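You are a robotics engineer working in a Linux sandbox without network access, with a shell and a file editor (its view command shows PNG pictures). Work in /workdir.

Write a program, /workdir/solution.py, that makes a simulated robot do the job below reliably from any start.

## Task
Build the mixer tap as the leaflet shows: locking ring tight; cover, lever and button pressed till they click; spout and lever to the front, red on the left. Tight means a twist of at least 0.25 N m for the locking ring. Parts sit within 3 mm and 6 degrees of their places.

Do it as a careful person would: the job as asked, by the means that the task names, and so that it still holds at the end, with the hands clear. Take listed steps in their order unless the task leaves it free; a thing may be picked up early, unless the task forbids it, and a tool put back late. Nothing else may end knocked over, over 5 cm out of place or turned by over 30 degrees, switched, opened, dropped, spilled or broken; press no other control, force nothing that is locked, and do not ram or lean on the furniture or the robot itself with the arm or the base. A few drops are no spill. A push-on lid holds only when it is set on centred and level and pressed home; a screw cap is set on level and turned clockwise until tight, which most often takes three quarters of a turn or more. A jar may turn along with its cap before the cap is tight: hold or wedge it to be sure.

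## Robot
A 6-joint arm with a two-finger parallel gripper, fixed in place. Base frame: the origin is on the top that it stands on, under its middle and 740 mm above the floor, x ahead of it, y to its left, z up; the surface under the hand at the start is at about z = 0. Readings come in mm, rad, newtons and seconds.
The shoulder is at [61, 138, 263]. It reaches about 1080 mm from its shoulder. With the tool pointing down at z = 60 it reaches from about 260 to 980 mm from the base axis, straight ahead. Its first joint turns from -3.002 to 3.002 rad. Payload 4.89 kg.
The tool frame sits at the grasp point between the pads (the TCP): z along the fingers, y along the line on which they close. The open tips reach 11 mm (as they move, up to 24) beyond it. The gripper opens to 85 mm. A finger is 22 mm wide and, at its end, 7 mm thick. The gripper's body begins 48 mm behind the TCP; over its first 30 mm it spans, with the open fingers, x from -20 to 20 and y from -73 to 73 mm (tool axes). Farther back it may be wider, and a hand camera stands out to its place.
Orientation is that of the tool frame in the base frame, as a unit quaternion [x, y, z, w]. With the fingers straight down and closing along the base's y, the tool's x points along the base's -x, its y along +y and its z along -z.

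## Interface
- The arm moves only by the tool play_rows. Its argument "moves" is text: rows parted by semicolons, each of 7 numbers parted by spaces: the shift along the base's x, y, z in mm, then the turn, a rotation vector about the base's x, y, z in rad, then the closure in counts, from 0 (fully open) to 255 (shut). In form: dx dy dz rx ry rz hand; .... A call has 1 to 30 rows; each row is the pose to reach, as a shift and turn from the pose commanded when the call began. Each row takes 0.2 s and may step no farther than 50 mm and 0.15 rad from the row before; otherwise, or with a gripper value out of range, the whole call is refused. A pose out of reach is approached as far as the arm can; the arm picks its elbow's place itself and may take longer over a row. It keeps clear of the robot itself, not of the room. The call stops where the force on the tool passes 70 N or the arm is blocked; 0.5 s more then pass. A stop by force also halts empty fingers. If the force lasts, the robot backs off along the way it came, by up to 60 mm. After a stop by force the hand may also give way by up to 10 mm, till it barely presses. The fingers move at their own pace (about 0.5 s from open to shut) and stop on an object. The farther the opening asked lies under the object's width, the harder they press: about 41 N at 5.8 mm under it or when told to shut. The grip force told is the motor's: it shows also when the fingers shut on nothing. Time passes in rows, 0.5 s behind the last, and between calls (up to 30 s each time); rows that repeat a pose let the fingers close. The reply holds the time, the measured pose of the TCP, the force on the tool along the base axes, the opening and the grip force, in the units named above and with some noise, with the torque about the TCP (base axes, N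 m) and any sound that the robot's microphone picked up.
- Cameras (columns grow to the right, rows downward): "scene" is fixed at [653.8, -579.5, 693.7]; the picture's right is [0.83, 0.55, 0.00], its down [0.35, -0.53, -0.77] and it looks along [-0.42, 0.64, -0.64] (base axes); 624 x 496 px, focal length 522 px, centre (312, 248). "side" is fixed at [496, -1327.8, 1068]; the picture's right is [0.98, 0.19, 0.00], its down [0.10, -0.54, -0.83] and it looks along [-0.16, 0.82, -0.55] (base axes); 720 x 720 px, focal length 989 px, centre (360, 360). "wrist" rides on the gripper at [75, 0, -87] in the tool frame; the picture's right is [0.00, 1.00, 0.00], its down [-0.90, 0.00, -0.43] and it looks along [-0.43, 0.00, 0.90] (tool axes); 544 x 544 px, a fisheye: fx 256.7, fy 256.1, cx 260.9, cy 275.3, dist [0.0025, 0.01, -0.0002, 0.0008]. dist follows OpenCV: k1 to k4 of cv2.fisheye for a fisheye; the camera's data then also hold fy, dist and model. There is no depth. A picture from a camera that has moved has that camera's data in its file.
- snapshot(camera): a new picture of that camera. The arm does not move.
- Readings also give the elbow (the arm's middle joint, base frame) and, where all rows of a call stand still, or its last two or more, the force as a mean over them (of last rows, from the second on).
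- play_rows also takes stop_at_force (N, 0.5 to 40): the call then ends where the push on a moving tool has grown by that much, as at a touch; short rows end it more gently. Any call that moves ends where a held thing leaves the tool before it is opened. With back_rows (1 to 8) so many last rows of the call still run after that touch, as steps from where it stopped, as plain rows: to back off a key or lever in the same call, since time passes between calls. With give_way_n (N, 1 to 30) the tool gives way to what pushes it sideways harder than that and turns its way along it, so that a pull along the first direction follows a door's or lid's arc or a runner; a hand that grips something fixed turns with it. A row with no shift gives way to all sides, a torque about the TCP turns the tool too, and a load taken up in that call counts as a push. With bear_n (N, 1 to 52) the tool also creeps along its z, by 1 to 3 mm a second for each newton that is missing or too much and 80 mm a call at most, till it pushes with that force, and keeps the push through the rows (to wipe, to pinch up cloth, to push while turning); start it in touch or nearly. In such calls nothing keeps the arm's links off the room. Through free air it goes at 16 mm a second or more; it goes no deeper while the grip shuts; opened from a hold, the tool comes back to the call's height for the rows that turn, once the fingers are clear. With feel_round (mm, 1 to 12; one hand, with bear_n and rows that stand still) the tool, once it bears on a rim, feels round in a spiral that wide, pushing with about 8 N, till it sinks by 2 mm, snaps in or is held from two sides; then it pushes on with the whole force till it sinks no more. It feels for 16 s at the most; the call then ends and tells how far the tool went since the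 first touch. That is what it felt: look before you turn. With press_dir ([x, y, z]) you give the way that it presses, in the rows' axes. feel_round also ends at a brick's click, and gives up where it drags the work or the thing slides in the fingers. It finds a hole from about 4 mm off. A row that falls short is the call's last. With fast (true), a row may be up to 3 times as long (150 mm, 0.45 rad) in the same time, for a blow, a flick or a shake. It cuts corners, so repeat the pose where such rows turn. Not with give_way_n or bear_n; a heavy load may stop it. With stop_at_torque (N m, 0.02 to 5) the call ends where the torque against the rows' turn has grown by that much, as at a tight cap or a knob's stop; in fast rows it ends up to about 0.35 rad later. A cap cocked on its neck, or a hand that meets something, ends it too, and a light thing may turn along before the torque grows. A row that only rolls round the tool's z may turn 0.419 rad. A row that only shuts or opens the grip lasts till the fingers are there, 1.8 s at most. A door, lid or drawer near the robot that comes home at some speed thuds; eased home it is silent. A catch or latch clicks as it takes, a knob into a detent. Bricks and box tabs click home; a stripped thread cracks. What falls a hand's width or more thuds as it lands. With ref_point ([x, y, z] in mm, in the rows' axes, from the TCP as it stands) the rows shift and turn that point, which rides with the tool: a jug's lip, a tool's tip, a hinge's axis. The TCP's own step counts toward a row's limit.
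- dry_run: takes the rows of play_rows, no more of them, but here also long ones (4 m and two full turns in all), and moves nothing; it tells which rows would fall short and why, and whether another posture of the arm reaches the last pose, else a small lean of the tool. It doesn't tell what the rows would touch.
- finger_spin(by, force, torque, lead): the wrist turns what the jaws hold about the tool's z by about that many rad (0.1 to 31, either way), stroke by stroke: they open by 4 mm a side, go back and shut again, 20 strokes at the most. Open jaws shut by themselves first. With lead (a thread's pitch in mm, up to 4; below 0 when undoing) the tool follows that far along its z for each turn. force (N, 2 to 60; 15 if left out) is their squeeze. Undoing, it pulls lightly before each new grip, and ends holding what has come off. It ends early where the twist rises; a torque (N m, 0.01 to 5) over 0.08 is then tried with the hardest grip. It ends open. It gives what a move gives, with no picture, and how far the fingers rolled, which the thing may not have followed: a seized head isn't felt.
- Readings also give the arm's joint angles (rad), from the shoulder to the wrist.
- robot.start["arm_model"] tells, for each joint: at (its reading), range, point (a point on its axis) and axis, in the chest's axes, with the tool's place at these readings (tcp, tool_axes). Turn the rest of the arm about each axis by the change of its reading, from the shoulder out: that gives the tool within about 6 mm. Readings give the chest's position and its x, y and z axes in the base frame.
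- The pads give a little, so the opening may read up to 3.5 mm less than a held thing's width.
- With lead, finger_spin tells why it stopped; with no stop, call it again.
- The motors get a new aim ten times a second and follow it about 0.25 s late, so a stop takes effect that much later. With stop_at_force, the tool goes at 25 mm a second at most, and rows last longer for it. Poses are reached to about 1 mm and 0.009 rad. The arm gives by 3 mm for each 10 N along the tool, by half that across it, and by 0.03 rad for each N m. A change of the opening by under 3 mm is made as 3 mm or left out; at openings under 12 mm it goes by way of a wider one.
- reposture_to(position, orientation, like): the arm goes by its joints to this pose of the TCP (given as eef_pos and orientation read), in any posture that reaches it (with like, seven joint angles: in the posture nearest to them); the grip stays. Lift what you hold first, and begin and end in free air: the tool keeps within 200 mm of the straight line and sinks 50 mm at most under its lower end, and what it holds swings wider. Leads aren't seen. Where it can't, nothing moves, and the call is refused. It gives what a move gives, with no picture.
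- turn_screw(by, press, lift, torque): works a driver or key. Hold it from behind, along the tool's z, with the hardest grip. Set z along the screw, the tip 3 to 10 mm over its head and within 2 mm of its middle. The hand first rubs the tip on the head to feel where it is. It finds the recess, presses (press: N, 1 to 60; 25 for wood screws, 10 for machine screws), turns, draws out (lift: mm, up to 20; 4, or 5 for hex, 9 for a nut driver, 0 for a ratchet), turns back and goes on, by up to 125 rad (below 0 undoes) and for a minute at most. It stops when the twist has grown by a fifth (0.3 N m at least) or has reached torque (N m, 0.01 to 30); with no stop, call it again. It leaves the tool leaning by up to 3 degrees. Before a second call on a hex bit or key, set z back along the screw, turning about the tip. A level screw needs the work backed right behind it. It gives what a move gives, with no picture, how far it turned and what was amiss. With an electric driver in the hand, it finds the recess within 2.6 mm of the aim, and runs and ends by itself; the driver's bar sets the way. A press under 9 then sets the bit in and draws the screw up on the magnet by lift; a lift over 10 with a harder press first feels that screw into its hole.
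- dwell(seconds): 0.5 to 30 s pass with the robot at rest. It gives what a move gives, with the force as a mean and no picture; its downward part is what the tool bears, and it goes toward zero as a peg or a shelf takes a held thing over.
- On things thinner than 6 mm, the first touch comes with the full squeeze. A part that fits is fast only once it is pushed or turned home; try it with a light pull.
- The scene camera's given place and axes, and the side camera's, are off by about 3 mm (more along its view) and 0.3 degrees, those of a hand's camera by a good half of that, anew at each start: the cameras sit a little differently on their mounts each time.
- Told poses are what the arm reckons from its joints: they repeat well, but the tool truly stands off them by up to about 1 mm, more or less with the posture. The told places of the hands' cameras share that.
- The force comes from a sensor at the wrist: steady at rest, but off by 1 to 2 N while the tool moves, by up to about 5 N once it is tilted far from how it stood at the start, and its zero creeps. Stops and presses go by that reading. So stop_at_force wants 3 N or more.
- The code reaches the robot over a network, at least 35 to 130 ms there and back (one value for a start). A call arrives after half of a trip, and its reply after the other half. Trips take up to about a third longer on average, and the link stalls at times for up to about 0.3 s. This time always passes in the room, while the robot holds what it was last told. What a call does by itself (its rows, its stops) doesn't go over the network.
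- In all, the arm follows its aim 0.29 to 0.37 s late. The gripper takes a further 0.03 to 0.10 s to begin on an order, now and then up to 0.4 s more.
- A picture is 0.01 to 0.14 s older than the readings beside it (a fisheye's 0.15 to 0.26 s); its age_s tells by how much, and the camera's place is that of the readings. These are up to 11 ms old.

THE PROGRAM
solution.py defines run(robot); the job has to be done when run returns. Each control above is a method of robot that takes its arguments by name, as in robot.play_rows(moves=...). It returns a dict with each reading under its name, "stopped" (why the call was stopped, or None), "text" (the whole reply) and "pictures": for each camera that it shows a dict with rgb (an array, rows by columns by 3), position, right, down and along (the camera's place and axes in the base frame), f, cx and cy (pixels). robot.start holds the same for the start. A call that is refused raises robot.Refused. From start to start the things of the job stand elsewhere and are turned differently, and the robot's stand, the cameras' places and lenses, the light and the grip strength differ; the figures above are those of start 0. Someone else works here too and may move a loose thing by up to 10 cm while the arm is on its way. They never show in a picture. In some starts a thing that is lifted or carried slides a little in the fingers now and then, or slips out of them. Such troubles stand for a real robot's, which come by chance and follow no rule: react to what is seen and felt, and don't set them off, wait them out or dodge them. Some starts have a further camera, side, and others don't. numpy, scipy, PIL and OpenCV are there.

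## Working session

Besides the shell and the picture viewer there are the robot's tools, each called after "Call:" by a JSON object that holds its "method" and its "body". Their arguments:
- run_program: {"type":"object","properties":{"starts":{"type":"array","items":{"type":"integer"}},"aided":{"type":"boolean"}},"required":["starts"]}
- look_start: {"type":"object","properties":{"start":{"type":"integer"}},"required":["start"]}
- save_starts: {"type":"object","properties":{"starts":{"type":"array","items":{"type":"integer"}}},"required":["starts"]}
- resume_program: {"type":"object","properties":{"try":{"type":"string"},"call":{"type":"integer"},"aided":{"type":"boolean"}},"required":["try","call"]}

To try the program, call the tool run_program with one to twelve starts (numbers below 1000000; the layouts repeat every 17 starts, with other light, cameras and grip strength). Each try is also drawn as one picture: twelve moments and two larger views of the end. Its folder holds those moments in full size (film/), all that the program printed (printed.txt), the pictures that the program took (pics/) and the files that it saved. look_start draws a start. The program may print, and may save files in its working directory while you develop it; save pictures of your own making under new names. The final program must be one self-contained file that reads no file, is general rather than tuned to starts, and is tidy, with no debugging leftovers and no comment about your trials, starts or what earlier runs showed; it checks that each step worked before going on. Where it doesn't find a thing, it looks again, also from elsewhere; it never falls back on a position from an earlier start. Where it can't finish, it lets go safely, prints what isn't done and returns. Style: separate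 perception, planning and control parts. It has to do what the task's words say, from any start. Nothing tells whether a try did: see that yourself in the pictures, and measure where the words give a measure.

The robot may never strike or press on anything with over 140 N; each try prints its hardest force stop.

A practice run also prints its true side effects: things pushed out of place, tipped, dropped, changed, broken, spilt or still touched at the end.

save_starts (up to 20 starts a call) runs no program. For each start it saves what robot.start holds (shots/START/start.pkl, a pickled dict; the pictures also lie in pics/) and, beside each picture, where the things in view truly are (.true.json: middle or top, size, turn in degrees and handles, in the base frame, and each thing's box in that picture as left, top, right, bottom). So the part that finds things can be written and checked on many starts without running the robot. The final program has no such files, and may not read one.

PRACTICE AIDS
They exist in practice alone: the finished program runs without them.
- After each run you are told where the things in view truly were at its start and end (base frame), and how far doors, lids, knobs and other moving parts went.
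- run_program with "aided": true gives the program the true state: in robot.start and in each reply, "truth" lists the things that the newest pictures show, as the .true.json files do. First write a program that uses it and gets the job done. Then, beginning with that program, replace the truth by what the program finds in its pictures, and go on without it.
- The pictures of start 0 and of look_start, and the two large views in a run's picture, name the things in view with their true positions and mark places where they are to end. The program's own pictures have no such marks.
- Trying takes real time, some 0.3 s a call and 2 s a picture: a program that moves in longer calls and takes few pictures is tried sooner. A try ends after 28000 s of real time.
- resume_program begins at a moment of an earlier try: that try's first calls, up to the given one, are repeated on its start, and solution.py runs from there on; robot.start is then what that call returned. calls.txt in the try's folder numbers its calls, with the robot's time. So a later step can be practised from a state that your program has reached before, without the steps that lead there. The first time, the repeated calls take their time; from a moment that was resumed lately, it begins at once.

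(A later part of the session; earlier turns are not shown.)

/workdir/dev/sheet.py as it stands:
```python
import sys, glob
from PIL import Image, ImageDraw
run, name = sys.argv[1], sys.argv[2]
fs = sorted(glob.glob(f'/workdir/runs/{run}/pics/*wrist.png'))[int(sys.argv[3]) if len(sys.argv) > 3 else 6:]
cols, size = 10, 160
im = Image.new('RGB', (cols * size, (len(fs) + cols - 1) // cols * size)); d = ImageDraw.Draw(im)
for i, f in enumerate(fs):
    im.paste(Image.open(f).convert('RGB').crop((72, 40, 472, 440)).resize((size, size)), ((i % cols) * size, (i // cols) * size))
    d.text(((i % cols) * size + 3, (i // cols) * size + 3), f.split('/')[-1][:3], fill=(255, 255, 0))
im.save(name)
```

View /tmp/s170.png

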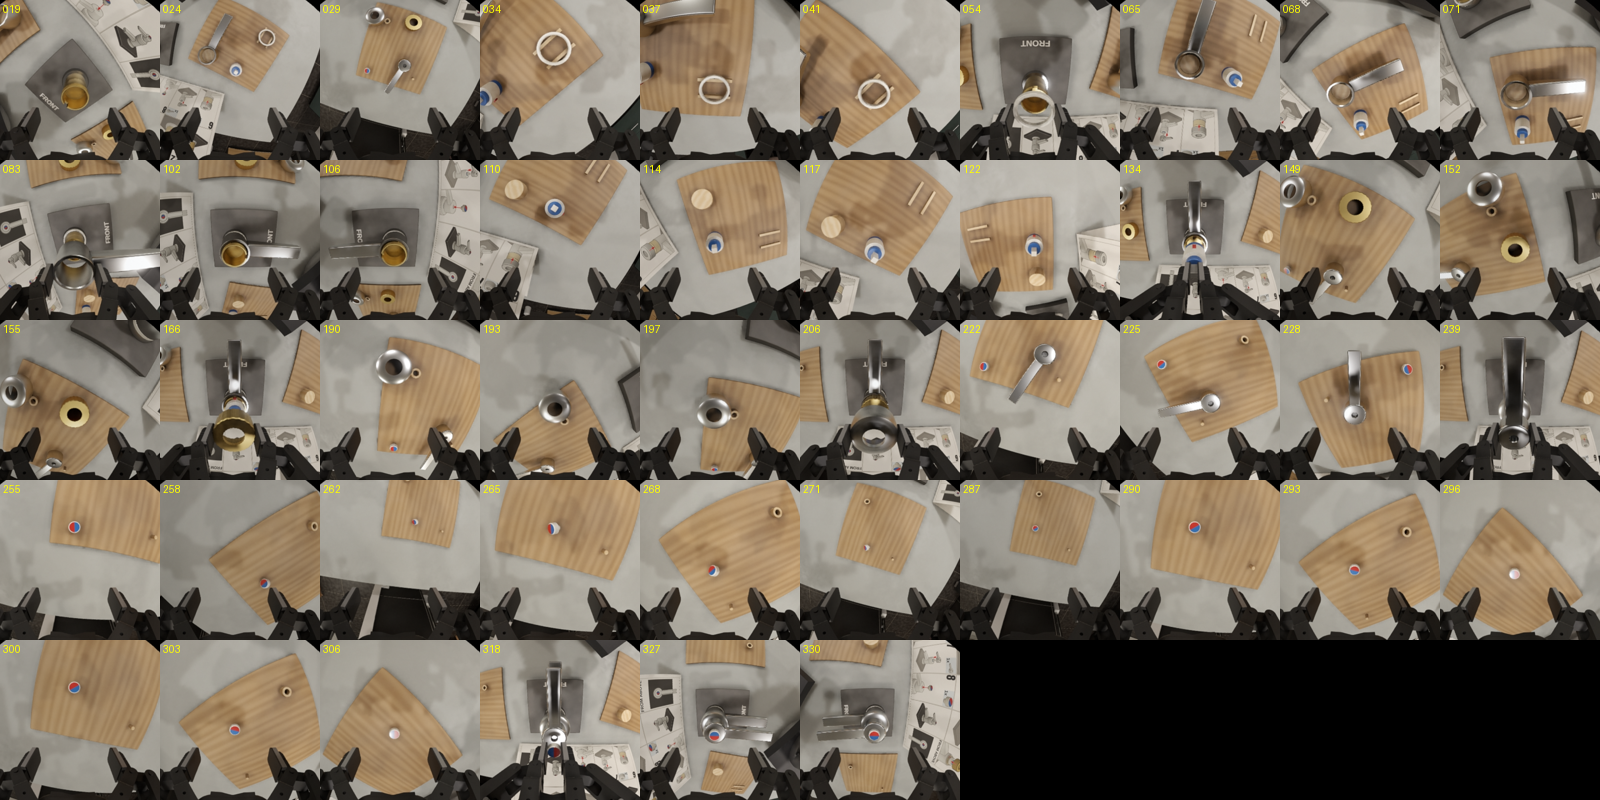

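View /tmp/s173.png

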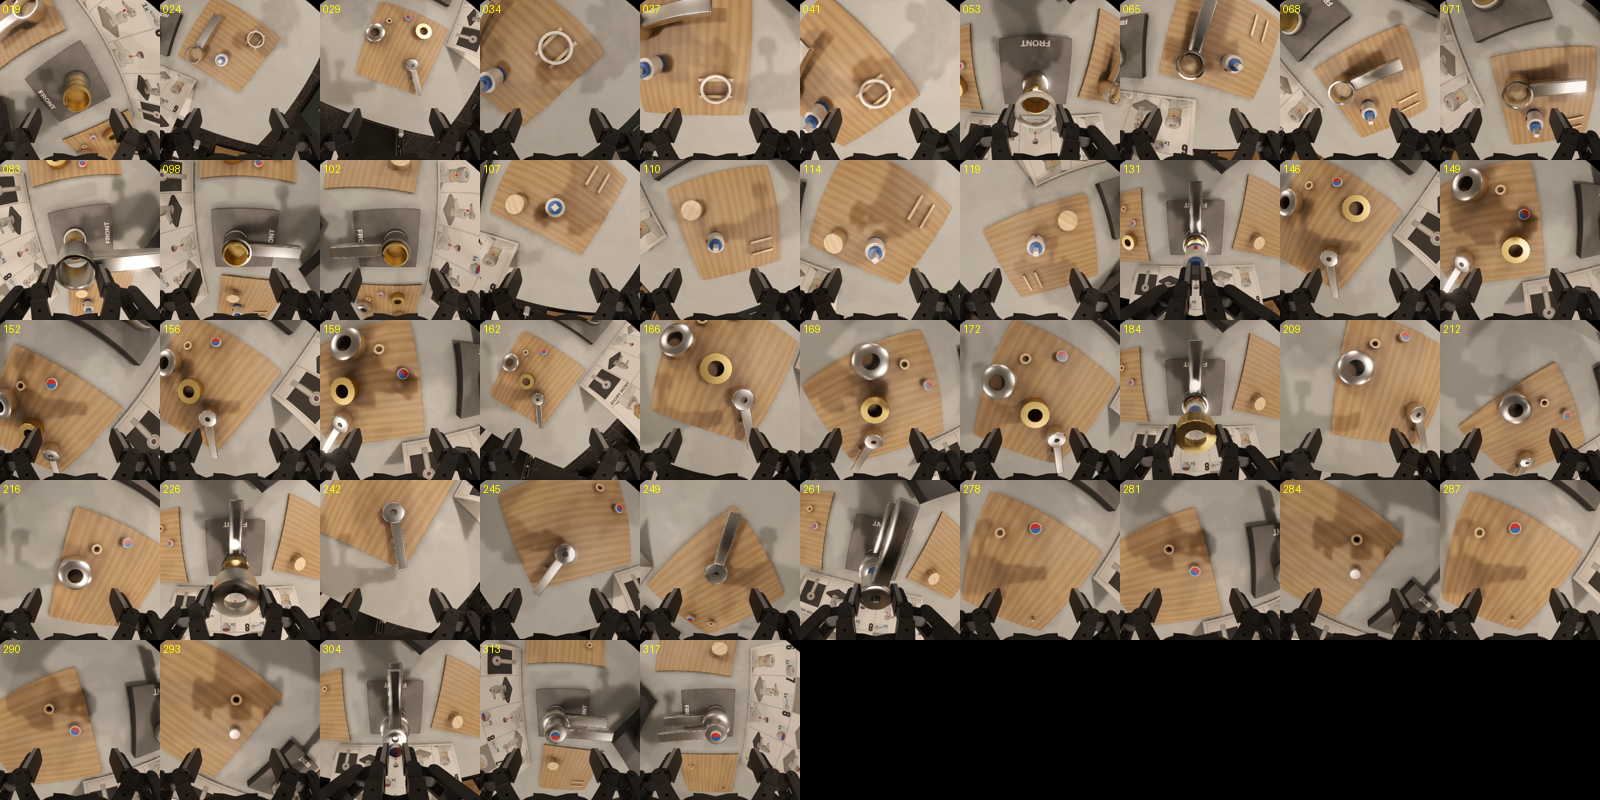

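Call:
{"method": "run_program", "body": {"starts": [180,181,182,183,184,185,186,187,188,189,190,191]}}

```text
start 180: the program ran to its end; ended at 528 s after 312 calls; force stops 0; side effects: none; picture: runs/071_start180/film.png
truly, at the start (base frame, mm): slip ring middle [240.0, 418.0, 19.0], turned -104.0 degrees; swivel spout middle [291.0, 277.0, 35.0], turned -104.0 degrees; ceramic cartridge middle [358.0, 343.0, 44.0], turned 136.0 degrees; locking ring middle [322.0, -114.0, 21.0], turned 2.0 degrees; dome cover middle [407.0, -217.0, 23.0], turned -1.0 degrees; tap lever middle [379.0, -324.0, 30.0], turned 58.0 degrees; index button middle [321.0, -235.0, 16.0], turned 152.0 degrees; spout board middle [283.0, 341.0, 19.0], turned -104.0 degrees
truly, at the end (base frame, mm): slip ring middle [352.0, 79.0, 39.0], turned -160.0 degrees; swivel spout middle [301.0, 81.0, 70.0], turned -93.0 degrees; ceramic cartridge middle [351.0, 79.0, 111.0], turned -91.0 degrees; locking ring middle [352.0, 79.0, 108.0], turned -30.0 degrees; dome cover middle [352.0, 79.0, 111.0], turned -20.0 degrees; tap lever middle [312.0, 80.0, 153.0], turned -91.0 degrees; index button middle [352.0, 79.0, 160.0], turned -92.0 degrees; tap body middle [329.0, 80.0, 53.0], turned -91.0 degrees; leaflet middle [551.0, 82.0, 133.0], turned -90.0 degrees; spout board middle [282.0, 341.0, 19.0], turned -104.0 degrees; lever board middle [299.0, -201.0, 11.0], turned -93.0 degrees
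Trying again: the fingers did not close on the locking ring.
Trying again: the fingers met something beside the lever.
The tap is built.

start 181: the program ran to its end; ended at 459 s after 240 calls; force stops 0; side effects: none; picture: runs/071_start181/film.png
truly, at the start (base frame, mm): slip ring middle [235.0, 315.0, 19.0], turned -84.0 degrees; swivel spout middle [330.0, 199.0, 35.0], turned -84.0 degrees; ceramic cartridge middle [305.0, 275.0, 44.0], turned -133.0 degrees; locking ring middle [381.0, -287.0, 21.0], turned 25.0 degrees; dome cover middle [284.0, -306.0, 23.0], turned 64.0 degrees; tap lever middle [345.0, -391.0, 30.0], turned -87.0 degrees; index button middle [235.0, -387.0, 16.0], turned -119.0 degrees; leaflet middle [561.0, -24.0, 133.0], turned -91.0 degrees; tap body middle [330.0, -20.0, 53.0], turned -90.0 degrees; spout board middle [302.0, 257.0, 19.0], turned -84.0 degrees
truly, at the end (base frame, mm): slip ring middle [353.0, -19.0, 39.0], turned -112.0 degrees; swivel spout middle [302.0, -19.0, 70.0], turned -91.0 degrees; ceramic cartridge middle [351.0, -19.0, 111.0], turned -89.0 degrees; locking ring middle [353.0, -19.0, 108.0], turned 33.0 degrees; dome cover middle [353.0, -19.0, 111.0], turned 134.0 degrees; tap lever middle [313.0, -19.0, 153.0], turned -90.0 degrees; index button middle [353.0, -19.0, 160.0], turned -88.0 degrees; tap body middle [330.0, -19.0, 53.0], turned -89.0 degrees; leaflet middle [561.0, -24.0, 133.0], turned -91.0 degrees; spout board middle [302.0, 257.0, 19.0], turned -84.0 degrees; lever board middle [311.0, -312.0, 11.0], turned -87.0 degrees
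The tap is built.

start 182: the program ran to its end; ended at 495 s after 265 calls; force stops 0; side effects: none; picture: runs/071_start182/film.png
truly, at the start (base frame, mm): slip ring middle [245.0, 264.0, 19.0], turned -96.0 degrees; swivel spout middle [316.0, 131.0, 35.0], turned -95.0 degrees; ceramic cartridge middle [363.0, 209.0, 44.0], turned -21.0 degrees; locking ring middle [291.0, -370.0, 21.0], turned -15.0 degrees; dome cover middle [231.0, -510.0, 23.0], turned 98.0 degrees; tap lever middle [350.0, -485.0, 30.0], turned -90.0 degrees; index button middle [387.0, -427.0, 16.0], turned 160.0 degrees; lever board middle [320.0, -405.0, 11.0], turned -90.0 degrees
truly, at the end (base frame, mm): slip ring middle [353.0, -119.0, 39.0], turned -131.0 degrees; swivel spout middle [302.0, -118.0, 70.0], turned -91.0 degrees; ceramic cartridge middle [352.0, -119.0, 111.0], turned -90.0 degrees; locking ring middle [353.0, -119.0, 108.0], turned 37.0 degrees; dome cover middle [353.0, -119.0, 111.0], turned -155.0 degrees; tap lever middle [313.0, -118.0, 153.0], turned -91.0 degrees; index button middle [353.0, -119.0, 160.0], turned -89.0 degrees; tap body middle [330.0, -119.0, 53.0], turned -90.0 degrees; leaflet middle [552.0, -120.0, 133.0], turned -90.0 degrees; lever board middle [320.0, -405.0, 11.0], turned -90.0 degrees; spout board middle [298.0, 193.0, 19.0], turned -96.0 degrees
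The tap is built.

start 183: the program ran to its end; ended at 490 s after 253 calls; force stops 0; side effects: none; picture: runs/071_start183/film.png
truly, at the start (base frame, mm): slip ring middle [-6.0, 321.0, 19.0], turned -49.0 degrees; swivel spout middle [138.0, 280.0, 35.0], turned -49.0 degrees; ceramic cartridge middle [89.0, 441.0, 44.0], turned 136.0 degrees; locking ring middle [496.0, 10.0, 21.0], turned 53.0 degrees; dome cover middle [470.0, -131.0, 23.0], turned -173.0 degrees; tap lever middle [562.0, -103.0, 30.0], turned -133.0 degrees; index button middle [412.0, -67.0, 16.0], turned -89.0 degrees; lever board middle [486.0, -97.0, 11.0], turned -38.0 degrees; leaflet middle [522.0, 250.0, 133.0], turned -39.0 degrees; tap body middle [319.0, 149.0, 53.0], turned -45.0 degrees
truly, at the end (base frame, mm): slip ring middle [335.0, 166.0, 39.0], turned -87.0 degrees; swivel spout middle [298.0, 129.0, 70.0], turned -46.0 degrees; ceramic cartridge middle [333.0, 164.0, 111.0], turned -45.0 degrees; locking ring middle [334.0, 165.0, 108.0], turned 83.0 degrees; dome cover middle [334.0, 165.0, 111.0], turned -120.0 degrees; tap lever middle [306.0, 136.0, 153.0], turned -45.0 degrees; index button middle [334.0, 165.0, 160.0], turned -45.0 degrees; tap body middle [318.0, 149.0, 53.0], turned -45.0 degrees; leaflet middle [522.0, 250.0, 133.0], turned -39.0 degrees; spout board middle [82.0, 310.0, 19.0], turned -49.0 degrees; lever board middle [486.0, -97.0, 11.0], turned -38.0 degrees
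The tap is built.

start 184: the program ran to its end; ended at 458 s after 269 calls; force stops 0; side effects: none; picture: runs/071_start184/film.png
truly, at the start (base frame, mm): slip ring middle [779.0, -245.0, 19.0], turned -179.0 degrees; swivel spout middle [656.0, -331.0, 35.0], turned -179.0 degrees; ceramic cartridge middle [720.0, -320.0, 44.0], turned -84.0 degrees; locking ring middle [275.0, -398.0, 21.0], turned 123.0 degrees; dome cover middle [260.0, -239.0, 23.0], turned -18.0 degrees; tap lever middle [147.0, -393.0, 30.0], turned -37.0 degrees; index button middle [287.0, -311.0, 16.0], turned -69.0 degrees; lever board middle [188.0, -316.0, 11.0], turned -180.0 degrees; leaflet middle [480.0, -552.0, 133.0], turned 180.0 degrees; tap body middle [480.0, -331.0, 53.0], turned 180.0 degrees
truly, at the end (base frame, mm): slip ring middle [480.0, -354.0, 39.0], turned 89.0 degrees; swivel spout middle [480.0, -302.0, 70.0], turned 179.0 degrees; ceramic cartridge middle [479.0, -352.0, 111.0], turned 179.0 degrees; locking ring middle [480.0, -353.0, 108.0], turned 111.0 degrees; dome cover middle [480.0, -353.0, 111.0], turned -43.0 degrees; tap lever middle [480.0, -313.0, 153.0], turned 180.0 degrees; index button middle [479.0, -353.0, 160.0], turned -180.0 degrees; tap body middle [480.0, -331.0, 53.0], turned 180.0 degrees; leaflet middle [480.0, -552.0, 133.0], turned 180.0 degrees; spout board middle [715.0, -306.0, 19.0], turned -179.0 degrees; lever board middle [188.0, -316.0, 11.0], turned -180.0 degrees
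Trying again: the locking ring was not lifted.
The tap is built.

start 185: the program ran to its end; ended at 486 s after 313 calls; force stops 0; side effects: none; picture: runs/071_start185/film.png
truly, at the start (base frame, mm): slip ring middle [253.0, 525.0, 19.0], turned -89.0 degrees; swivel spout middle [339.0, 402.0, 35.0], turned -88.0 degrees; ceramic cartridge middle [291.0, 463.0, 44.0], turned 71.0 degrees; locking ring middle [236.0, -90.0, 21.0], turned -143.0 degrees; dome cover middle [364.0, -104.0, 23.0], turned -178.0 degrees; tap lever middle [373.0, -197.0, 30.0], turned 98.0 degrees; index button middle [429.0, -93.0, 16.0], turned -135.0 degrees; spout board middle [315.0, 461.0, 19.0], turned -89.0 degrees; tap body middle [331.0, 180.0, 53.0], turned -90.0 degrees
truly, at the end (base frame, mm): slip ring middle [354.0, 180.0, 39.0], turned 156.0 degrees; swivel spout middle [302.0, 181.0, 70.0], turned -92.0 degrees; ceramic cartridge middle [351.0, 180.0, 111.0], turned -88.0 degrees; locking ring middle [353.0, 180.0, 108.0], turned -92.0 degrees; dome cover middle [353.0, 180.0, 111.0], turned -138.0 degrees; tap lever middle [313.0, 180.0, 153.0], turned -89.0 degrees; index button middle [353.0, 180.0, 160.0], turned -90.0 degrees; tap body middle [331.0, 180.0, 53.0], turned -90.0 degrees; leaflet middle [558.0, 187.0, 133.0], turned -92.0 degrees; spout board middle [315.0, 461.0, 19.0], turned -89.0 degrees; lever board middle [320.0, -105.0, 11.0], turned -90.0 degrees
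The tap is built.

start 186: the program ran to its end; ended at 534 s after 343 calls; force stops 0; side effects: none; picture: runs/071_start186/film.png
truly, at the start (base frame, mm): slip ring middle [226.0, 396.0, 19.0], turned -83.0 degrees; swivel spout middle [323.0, 282.0, 35.0], turned -83.0 degrees; ceramic cartridge middle [372.0, 405.0, 44.0], turned 92.0 degrees; locking ring middle [234.0, -193.0, 21.0], turned 112.0 degrees; dome cover middle [234.0, -311.0, 23.0], turned 151.0 degrees; tap lever middle [372.0, -240.0, 30.0], turned 111.0 degrees; index button middle [319.0, -108.0, 16.0], turned -101.0 degrees; spout board middle [293.0, 339.0, 19.0], turned -83.0 degrees; tap body middle [331.0, 80.0, 53.0], turned -90.0 degrees; leaflet middle [551.0, 63.0, 133.0], turned -91.0 degrees
truly, at the end (base frame, mm): slip ring middle [354.0, 79.0, 39.0], turned -135.0 degrees; swivel spout middle [302.0, 80.0, 70.0], turned -91.0 degrees; ceramic cartridge middle [352.0, 80.0, 111.0], turned -90.0 degrees; locking ring middle [353.0, 80.0, 108.0], turned 162.0 degrees; dome cover middle [353.0, 80.0, 111.0], turned -122.0 degrees; tap lever middle [314.0, 79.0, 153.0], turned -90.0 degrees; index button middle [354.0, 80.0, 160.0], turned -91.0 degrees; tap body middle [331.0, 80.0, 53.0], turned -90.0 degrees; leaflet middle [551.0, 63.0, 133.0], turned -91.0 degrees; spout board middle [293.0, 339.0, 19.0], turned -83.0 degrees; lever board middle [314.0, -210.0, 11.0], turned -90.0 degrees
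Trying again: the fingers met something beside the button.
Trying again: the fingers met something beside the button.
Trying again: the fingers met something beside the button.
Trying again: the fingers met something beside the button.
Trying again: the fingers met something beside the button.
The tap is built.

start 187: the program ran to its end; ended at 461 s after 254 calls; force stops 0; side effects: none; picture: runs/071_start187/film.png
truly, at the start (base frame, mm): slip ring middle [-10.0, 345.0, 19.0], turned -57.0 degrees; swivel spout middle [127.0, 284.0, 35.0], turned -57.0 degrees; ceramic cartridge middle [121.0, 391.0, 44.0], turned -152.0 degrees; locking ring middle [457.0, 9.0, 21.0], turned -79.0 degrees; dome cover middle [388.0, -81.0, 23.0], turned -77.0 degrees; tap lever middle [584.0, -108.0, 30.0], turned 29.0 degrees; index button middle [526.0, -187.0, 16.0], turned 54.0 degrees; leaflet middle [417.0, 368.0, 133.0], turned -46.0 degrees; tap body middle [319.0, 149.0, 53.0], turned -45.0 degrees; spout board middle [76.0, 322.0, 19.0], turned -57.0 degrees
truly, at the end (base frame, mm): slip ring middle [334.0, 166.0, 39.0], turned -90.0 degrees; swivel spout middle [298.0, 130.0, 70.0], turned -46.0 degrees; ceramic cartridge middle [333.0, 165.0, 111.0], turned -45.0 degrees; locking ring middle [334.0, 166.0, 108.0], turned -44.0 degrees; dome cover middle [334.0, 166.0, 111.0], turned 3.0 degrees; tap lever middle [306.0, 137.0, 153.0], turned -44.0 degrees; index button middle [334.0, 166.0, 160.0], turned -43.0 degrees; tap body middle [318.0, 150.0, 53.0], turned -45.0 degrees; leaflet middle [417.0, 368.0, 133.0], turned -46.0 degrees; lever board middle [513.0, -60.0, 11.0], turned -45.0 degrees; spout board middle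 [76.0, 322.0, 19.0], turned -58.0 degrees
The tap is built.

start 188: the program ran to its end; ended at 597 s after 350 calls; force stops 0; side effects: none; picture: runs/071_start188/film.png
truly, at the start (base frame, mm): slip ring middle [214.0, 236.0, 19.0], turned -79.0 degrees; swivel spout middle [318.0, 128.0, 35.0], turned -79.0 degrees; ceramic cartridge middle [383.0, 235.0, 44.0], turned -178.0 degrees; locking ring middle [211.0, -307.0, 21.0], turned 67.0 degrees; dome cover middle [242.0, -429.0, 23.0], turned -97.0 degrees; tap lever middle [366.0, -468.0, 30.0], turned -54.0 degrees; index button middle [241.0, -507.0, 16.0], turned -102.0 degrees; leaflet middle [561.0, -82.0, 133.0], turned -90.0 degrees; tap body middle [331.0, -120.0, 53.0], turned -90.0 degrees
truly, at the end (base frame, mm): slip ring middle [353.0, -120.0, 39.0], turned -178.0 degrees; swivel spout middle [302.0, -119.0, 70.0], turned -91.0 degrees; ceramic cartridge middle [352.0, -120.0, 111.0], turned -90.0 degrees; locking ring middle [353.0, -120.0, 108.0], turned 148.0 degrees; dome cover middle [353.0, -120.0, 111.0], turned -57.0 degrees; tap lever middle [313.0, -120.0, 153.0], turned -89.0 degrees; index button middle [353.0, -120.0, 160.0], turned -91.0 degrees; tap body middle [331.0, -120.0, 53.0], turned -90.0 degrees; leaflet middle [561.0, -82.0, 133.0], turned -90.0 degrees; spout board middle [285.0, 183.0, 19.0], turned -79.0 degrees; lever board middle [303.0, -425.0, 11.0], turned -97.0 degrees
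Trying again: the fingers met something beside the slip ring.
Trying again: the fingers met something beside the slip ring.
Trying again: the fingers did not close on the cover.
Trying again: the lever was not lifted.
The tap is built.

start 189: the program ran to its end; ended at 482 s after 274 calls; force stops 0; side effects: none; picture: runs/071_start189/film.png
truly, at the start (base frame, mm): slip ring middle [227.0, 401.0, 19.0], turned -88.0 degrees; swivel spout middle [315.0, 280.0, 35.0], turned -88.0 degrees; ceramic cartridge middle [313.0, 342.0, 44.0], turned -160.0 degrees; locking ring middle [326.0, -96.0, 21.0], turned 51.0 degrees; dome cover middle [422.0, -276.0, 23.0], turned -34.0 degrees; tap lever middle [368.0, -178.0, 30.0], turned 93.0 degrees; index button middle [253.0, -308.0, 16.0], turned -6.0 degrees; spout board middle [289.0, 339.0, 19.0], turned -88.0 degrees; leaflet middle [561.0, 84.0, 133.0], turned -92.0 degrees; tap body middle [331.0, 80.0, 53.0], turned -90.0 degrees
truly, at the end (base frame, mm): slip ring middle [353.0, 79.0, 39.0], turned -138.0 degrees; swivel spout middle [302.0, 80.0, 70.0], turned -91.0 degrees; ceramic cartridge middle [352.0, 79.0, 111.0], turned -91.0 degrees; locking ring middle [353.0, 79.0, 108.0], turned 75.0 degrees; dome cover middle [353.0, 79.0, 111.0], turned 48.0 degrees; tap lever middle [313.0, 79.0, 153.0], turned -90.0 degrees; index button middle [353.0, 79.0, 160.0], turned -92.0 degrees; tap body middle [330.0, 80.0, 53.0], turned -90.0 degrees; leaflet middle [561.0, 84.0, 133.0], turned -92.0 degrees; spout board middle [289.0, 339.0, 19.0], turned -88.0 degrees; lever board middle [321.0, -206.0, 11.0], turned -90.0 degrees
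The tap is built.

start 190: the program ran to its end; ended at 446 s after 259 calls; force stops 0; side effects: none; picture: runs/071_start190/film.png
truly, at the start (base frame, mm): slip ring middle [-10.0, 363.0, 19.0], turned -54.0 degrees; swivel spout middle [130.0, 310.0, 35.0], turned -54.0 degrees; ceramic cartridge middle [107.0, 387.0, 44.0], turned 105.0 degrees; locking ring middle [452.0, 57.0, 21.0], turned -39.0 degrees; dome cover middle [400.0, -72.0, 23.0], turned -169.0 degrees; tap lever middle [575.0, -20.0, 30.0], turned 82.0 degrees; index button middle [395.0, 34.0, 16.0], turned -10.0 degrees; leaflet middle [440.0, 341.0, 133.0], turned -45.0 degrees; tap body middle [283.0, 184.0, 53.0], turned -45.0 degrees; lever board middle [477.0, -25.0, 11.0], turned -45.0 degrees
truly, at the end (base frame, mm): slip ring middle [299.0, 200.0, 39.0], turned -85.0 degrees; swivel spout middle [263.0, 165.0, 70.0], turned -46.0 degrees; ceramic cartridge middle [298.0, 199.0, 111.0], turned -45.0 degrees; locking ring middle [299.0, 200.0, 108.0], turned 6.0 degrees; dome cover middle [299.0, 200.0, 111.0], turned -87.0 degrees; tap lever middle [271.0, 172.0, 153.0], turned -45.0 degrees; index button middle [299.0, 200.0, 160.0], turned -45.0 degrees; tap body middle [283.0, 184.0, 53.0], turned -45.0 degrees; leaflet middle [440.0, 341.0, 133.0], turned -45.0 degrees; spout board middle [76.0, 345.0, 19.0], turned -54.0 degrees; lever board middle [477.0, -25.0, 11.0], turned -45.0 degrees
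The tap is built.

start 191: the program ran to its end; ended at 492 s after 270 calls; force stops 0; side effects: none; picture: runs/071_start191/film.png
truly, at the start (base frame, mm): slip ring middle [3.0, 315.0, 19.0], turned -58.0 degrees; swivel spout middle [139.0, 252.0, 35.0], turned -58.0 degrees; ceramic cartridge middle [86.0, 418.0, 44.0], turned 39.0 degrees; locking ring middle [468.0, -17.0, 21.0], turned -162.0 degrees; dome cover middle [520.0, -137.0, 23.0], turned 43.0 degrees; tap lever middle [637.0, -101.0, 30.0], turned 100.0 degrees; index button middle [385.0, -54.0, 16.0], turned -103.0 degrees; leaflet middle [468.0, 313.0, 133.0], turned -44.0 degrees; tap body middle [319.0, 149.0, 53.0], turned -45.0 degrees; lever board middle [501.0, -69.0, 11.0], turned -50.0 degrees; spout board middle [88.0, 291.0, 19.0], turned -58.0 degrees
truly, at the end (base frame, mm): slip ring middle [334.0, 165.0, 39.0], turned -90.0 degrees; swivel spout middle [296.0, 130.0, 70.0], turned -47.0 degrees; ceramic cartridge middle [333.0, 164.0, 111.0], turned -47.0 degrees; locking ring middle [333.0, 165.0, 108.0], turned -102.0 degrees; dome cover middle [333.0, 165.0, 111.0], turned 113.0 degrees; tap lever middle [305.0, 137.0, 153.0], turned -45.0 degrees; index button middle [334.0, 165.0, 160.0], turned -47.0 degrees; tap body middle [317.0, 150.0, 53.0], turned -46.0 degrees; leaflet middle [468.0, 313.0, 133.0], turned -44.0 degrees; spout board middle [87.0, 291.0, 19.0], turned -58.0 degrees; lever board middle [504.0, -71.0, 11.0], turned -50.0 degrees
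The tap is built.
```

```bash
cd /workdir; cmp solution.py /tmp/final_d.py && cmp solution.py runs/071_start191/solution.py && echo "same file"; grep -c "DBG\|pickle\|open(" solution.py; for s in $(seq 180 191); do echo -n "$s:$(ls runs/071_start$s/pics/*wrist.png | wc -l) "; done; echo; for s in 180 184 186 188; do python3 dev/sheet.py 071_start$s /tmp/s$s.png; done
```

```text
same file
0
180:51 181:42 182:45 183:43 184:46 185:43 186:57 187:43 188:61 189:42 190:45 191:49 
```

View /tmp/s180.png

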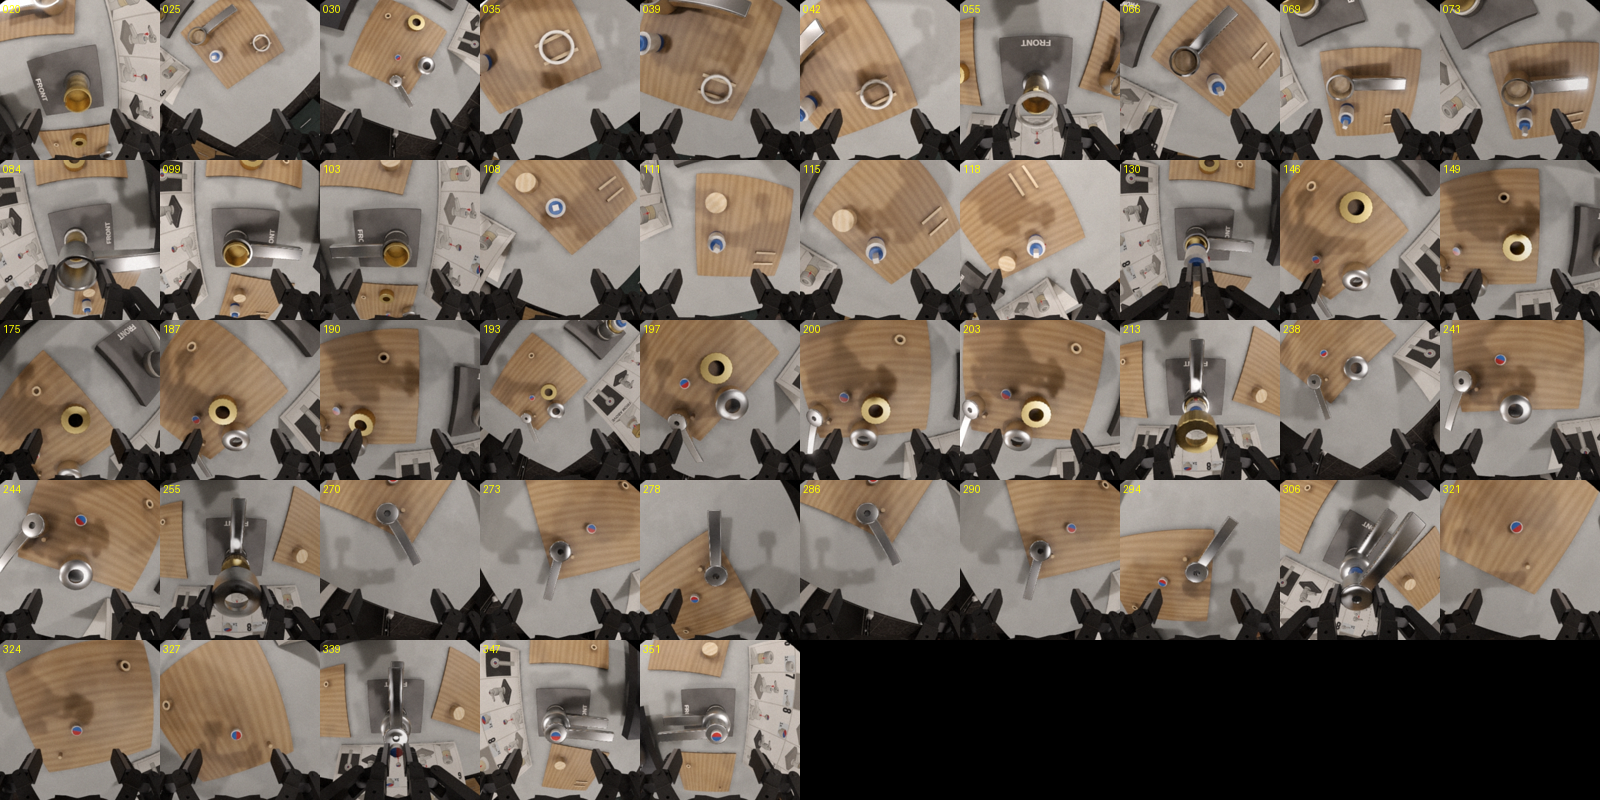

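View /tmp/s184.png

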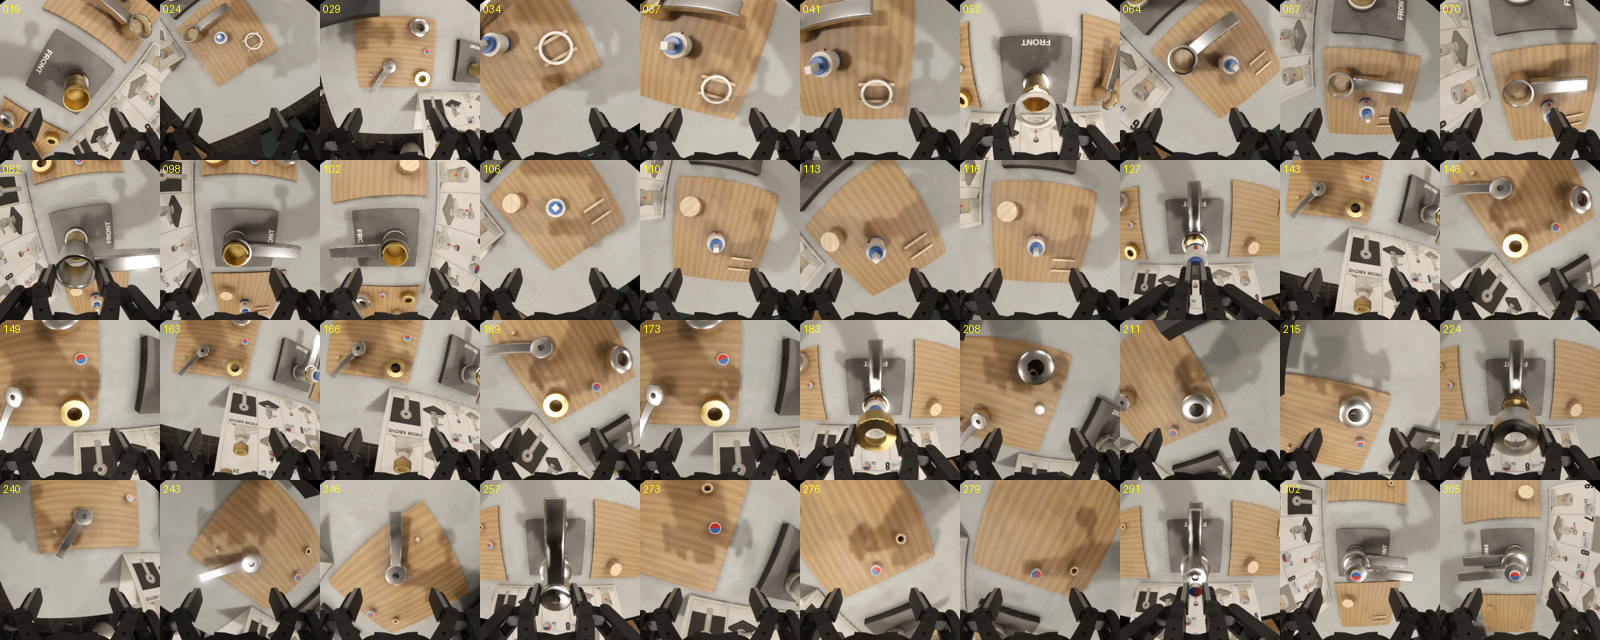

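View /tmp/s186.png

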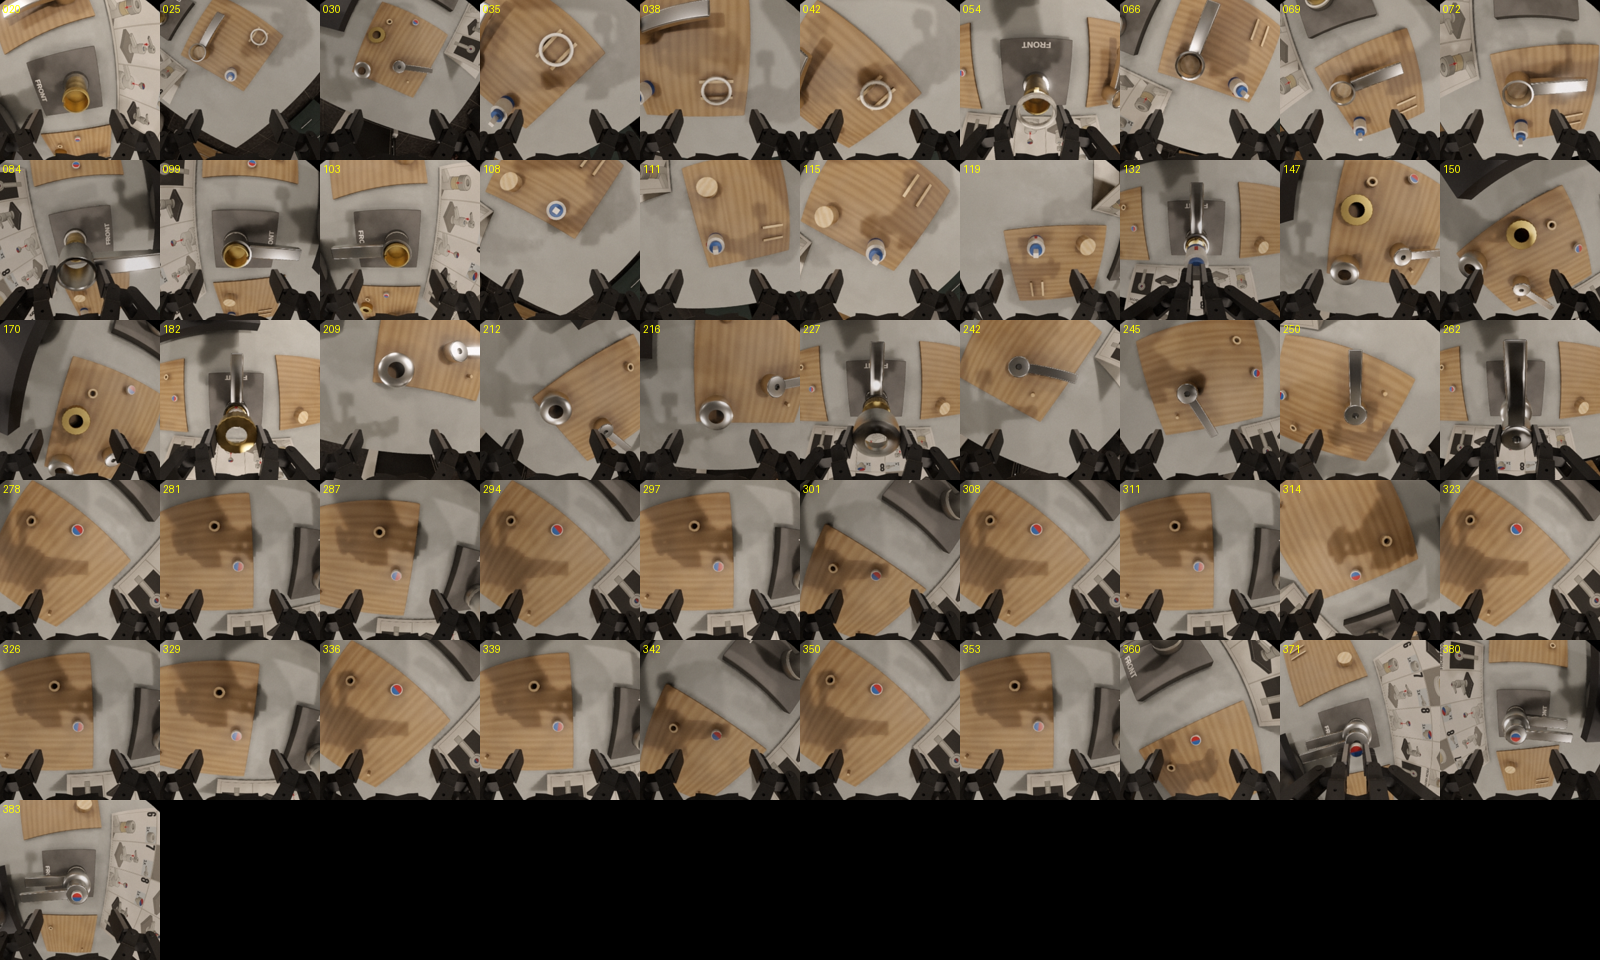

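View /tmp/s188.png

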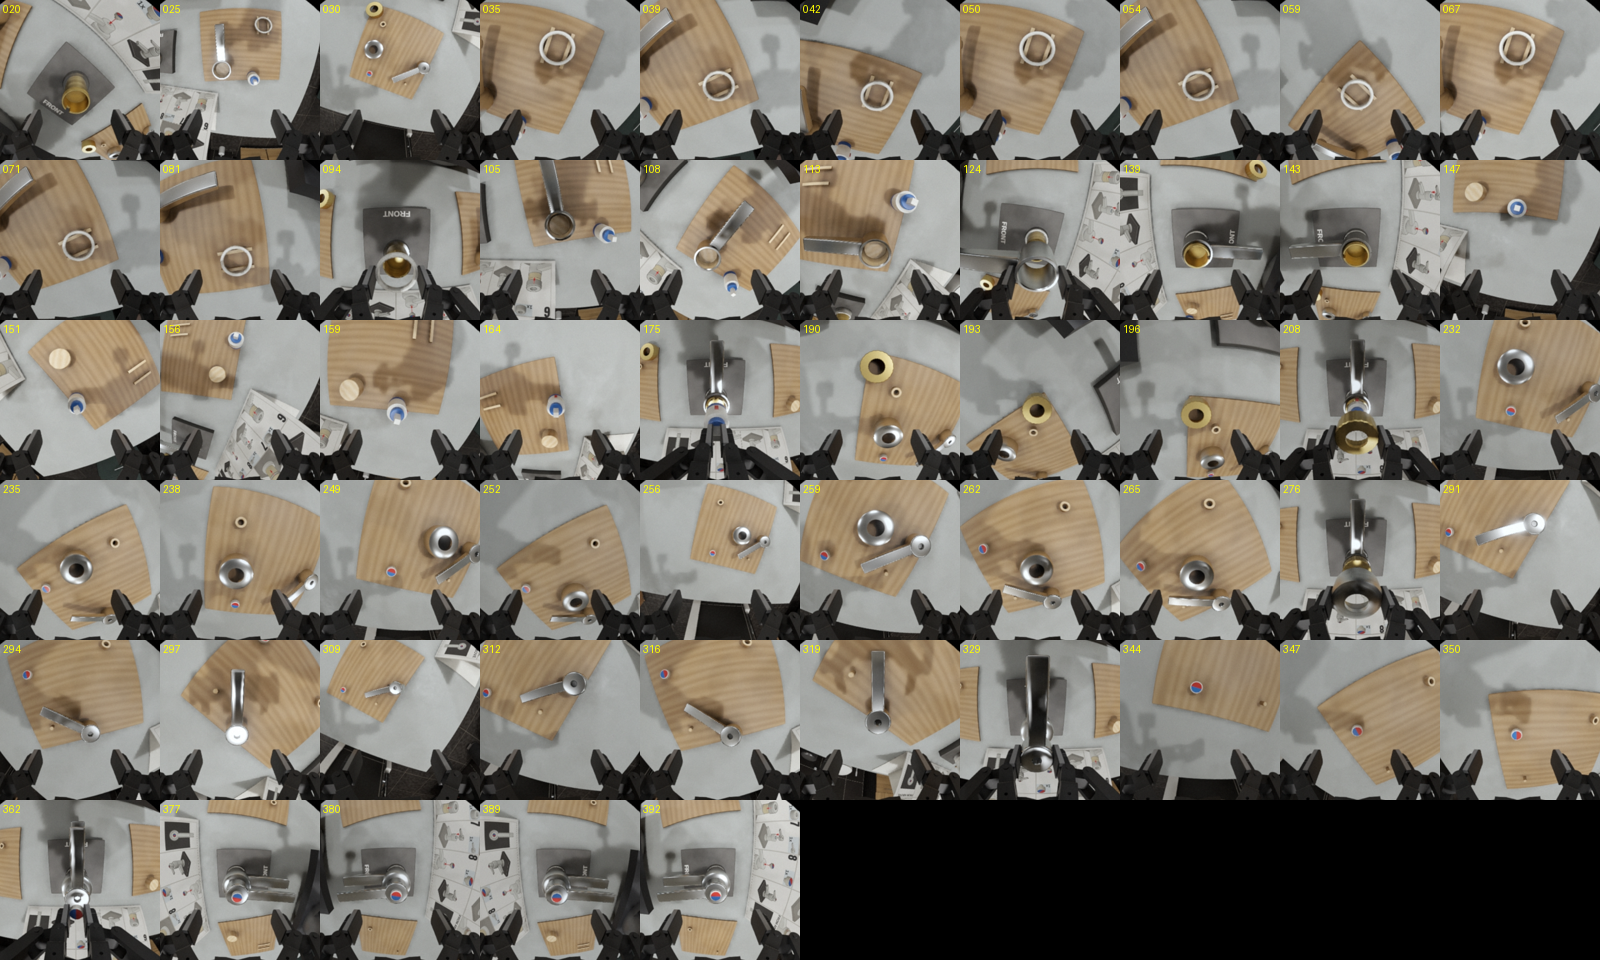

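```bash
cd /workdir; sed -n 34,62p runs/071_start188/calls.txt; echo; grep -n "snapshot" runs/071_start186/calls.txt | sed -n 35,40p; sed -n 238,262p runs/071_start186/calls.txt; ls runs/071_start188; cat runs/071_start188/pics/042_wrist.json | head -c 600
```

```text
34 43.1 s play_rows
35 43.2 s snapshot
36 44.6 s play_rows
37 46.7 s play_rows
38 48.0 s play_rows
39 49.9 s play_rows
40 50.0 s dry_run
41 51.5 s play_rows
42 51.5 s snapshot
43 51.7 s dry_run
44 54.0 s play_rows
45 54.0 s snapshot
46 54.5 s dry_run
47 58.2 s play_rows
48 59.3 s play_rows
49 59.4 s snapshot
50 61.0 s play_rows
51 63.1 s play_rows
52 64.4 s play_rows
53 66.3 s play_rows
54 66.4 s dry_run
55 69.1 s play_rows
56 69.2 s snapshot
57 69.3 s dry_run
58 71.6 s play_rows
59 71.7 s snapshot
60 72.1 s dry_run
61 72.3 s dry_run
62 72.4 s dry_run

226:226 393.7 s snapshot
241:241 415.2 s snapshot
244:244 417.8 s snapshot
250:250 420.2 s snapshot
257:257 428.9 s snapshot
260:260 431.5 s snapshot
238 412.5 s play_rows
239 412.6 s dry_run
240 415.1 s play_rows
241 415.2 s snapshot
242 415.4 s dry_run
243 417.7 s play_rows
244 417.8 s snapshot
245 418.4 s dry_run
246 418.5 s dry_run
247 418.6 s dry_run
248 418.8 s dry_run
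249 420.1 s play_rows
250 420.2 s snapshot
251 421.6 s play_rows
252 423.5 s play_rows
253 424.8 s play_rows
254 426.2 s play_rows
255 426.4 s dry_run
256 428.8 s play_rows
257 428.9 s snapshot
258 429.1 s dry_run
259 431.4 s play_rows
260 431.5 s snapshot
261 432.0 s dry_run
262 434.3 s play_rows
calls.txt
film
film.png
pics
printed.txt
solution.py
{"position": [149.3, 196.5, 173.0], "right": [-0.4773, 0.8787, 0.0138], "down": [0.7988, 0.4273, 0.4234], "along": [0.3662, 0.2131, -0.9058], "f": 256.7, "cx": 260.9, "cy": 275.3, "fy": 256.1, "dist": [0.0025, 0.01, -0.0002, 0.0008], "model": "fisheye", "age_s": 0.18}
```

```bash
cd /workdir; cmp solution.py /tmp/final_d.py && cat > solution.py <<'EOF'
def run(robot):
    print(robot.start["text"])
EOF
cat solution.py
```

```text
def run(robot):
    print(robot.start["text"])
```

Call:
{"method": "resume_program", "body": {"try": "071_start188", "call": 37}}

```text
start 188: the program ran to its end; ended at 47 s after 0 calls; force stops 0; side effects: none; picture: runs/072_start188/film.png
truly, at the start (base frame, mm): slip ring middle [214.0, 236.0, 19.0], turned -79.0 degrees; swivel spout middle [318.0, 128.0, 35.0], turned -79.0 degrees; ceramic cartridge middle [383.0, 235.0, 44.0], turned -178.0 degrees; locking ring middle [211.0, -307.0, 21.0], turned 67.0 degrees; dome cover middle [242.0, -429.0, 23.0], turned -97.0 degrees; tap lever middle [366.0, -468.0, 30.0], turned -54.0 degrees; index button middle [241.0, -507.0, 16.0], turned -102.0 degrees; leaflet middle [561.0, -82.0, 133.0], turned -90.0 degrees; tap body middle [331.0, -120.0, 53.0], turned -90.0 degrees
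truly, at the end (base frame, mm): slip ring middle [214.0, 236.0, 19.0], turned -79.0 degrees; swivel spout middle [318.0, 128.0, 35.0], turned -79.0 degrees; ceramic cartridge middle [383.0, 235.0, 44.0], turned -178.0 degrees; locking ring middle [211.0, -307.0, 21.0], turned 67.0 degrees; dome cover middle [242.0, -429.0, 23.0], turned -97.0 degrees; tap lever middle [366.0, -468.0, 30.0], turned -54.0 degrees; index button middle [241.0, -507.0, 16.0], turned -102.0 degrees; spout board middle [285.0, 183.0, 19.0], turned -79.0 degrees; tap body middle [331.0, -120.0, 53.0], turned -90.0 degrees
time_s: 46.7
eef_pos: [214.0, 234.3, 40.4]
orientation: [-0.237, 0.972, 0.0, 0.001]
wrist_force: [-0.3, 0.8, 0.1]
moment: [-0.11, -0.04, 0.0]
grip_width: 65.9
gripper_force: 0.1
joint angles: [0.492, 0.267, 0.0, 2.789, 3.058, 1.571, 0.014]
elbow: [156.1, 59.1, 672.9]
out of reach, approached as far as the arm can: row 7 (row 7: the arm would meet the robot's body; short by 4.0 mm and 0.0 rad)
joints allow a turn about the tool's z of: [0.175, -2.967]
chest position: [-0.0, 0.0, 263.0]
chest axes: [[1.0, 0.0, 0.0], [0.0, 1.0, 0.0], [0.0, 0.0, 1.0]]
```

Call:
{"method": "resume_program", "body": {"try": "071_start188", "call": 36}}

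```text
start 188: the program ran to its end; ended at 45 s after 0 calls; force stops 0; side effects: none; picture: runs/073_start188/film.png
truly, at the start (base frame, mm): slip ring middle [214.0, 236.0, 19.0], turned -79.0 degrees; swivel spout middle [318.0, 128.0, 35.0], turned -79.0 degrees; ceramic cartridge middle [383.0, 235.0, 44.0], turned -178.0 degrees; locking ring middle [211.0, -307.0, 21.0], turned 67.0 degrees; dome cover middle [242.0, -429.0, 23.0], turned -97.0 degrees; tap lever middle [366.0, -468.0, 30.0], turned -54.0 degrees; index button middle [241.0, -507.0, 16.0], turned -102.0 degrees; leaflet middle [561.0, -82.0, 133.0], turned -90.0 degrees; tap body middle [331.0, -120.0, 53.0], turned -90.0 degrees
truly, at the end (base frame, mm): slip ring middle [214.0, 236.0, 19.0], turned -79.0 degrees; swivel spout middle [318.0, 128.0, 35.0], turned -79.0 degrees; ceramic cartridge middle [383.0, 235.0, 44.0], turned -178.0 degrees; locking ring middle [211.0, -307.0, 21.0], turned 67.0 degrees; dome cover middle [242.0, -429.0, 23.0], turned -97.0 degrees; tap lever middle [366.0, -468.0, 30.0], turned -54.0 degrees; index button middle [241.0, -507.0, 16.0], turned -102.0 degrees; spout board middle [285.0, 183.0, 19.0], turned -79.0 degrees; tap body middle [331.0, -120.0, 53.0], turned -90.0 degrees
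time_s: 44.6
eef_pos: [213.5, 234.4, 55.4]
orientation: [-0.237, 0.972, 0.0, 0.001]
wrist_force: [-0.6, 0.5, -0.3]
moment: [-0.08, -0.08, 0.02]
grip_width: 65.9
gripper_force: 0.1
joint angles: [0.492, 0.168, 0.0, 2.782, 2.95, 1.571, 0.016]
elbow: [119.1, 40.1, 681.9]
joints allow a turn about the tool's z of: [2.967, -2.967]
chest position: [-0.0, 0.0, 263.0]
chest axes: [[1.0, 0.0, 0.0], [0.0, 1.0, 0.0], [0.0, 0.0, 1.0]]
```

```bash
cd /workdir; cp /tmp/final_d.py solution.py; cmp solution.py runs/071_start191/solution.py && echo restored
```

```text
restored
```

```bash
cd /workdir; cat > solution.py <<'EOF'
def run(robot):
    for inward in (0, 2, 4, 8):
        for dz in (14, 16, 18, 19, 20, 22, 25, 28):
            text = robot.dry_run(moves=f"{-0.55*inward:.2f} {-0.83*inward:.2f} {-dz} 0 0 0 58")["text"]
            print(inward, dz, text.replace("\n", " | ")[:110])
EOF
```

```text
(no output)
```

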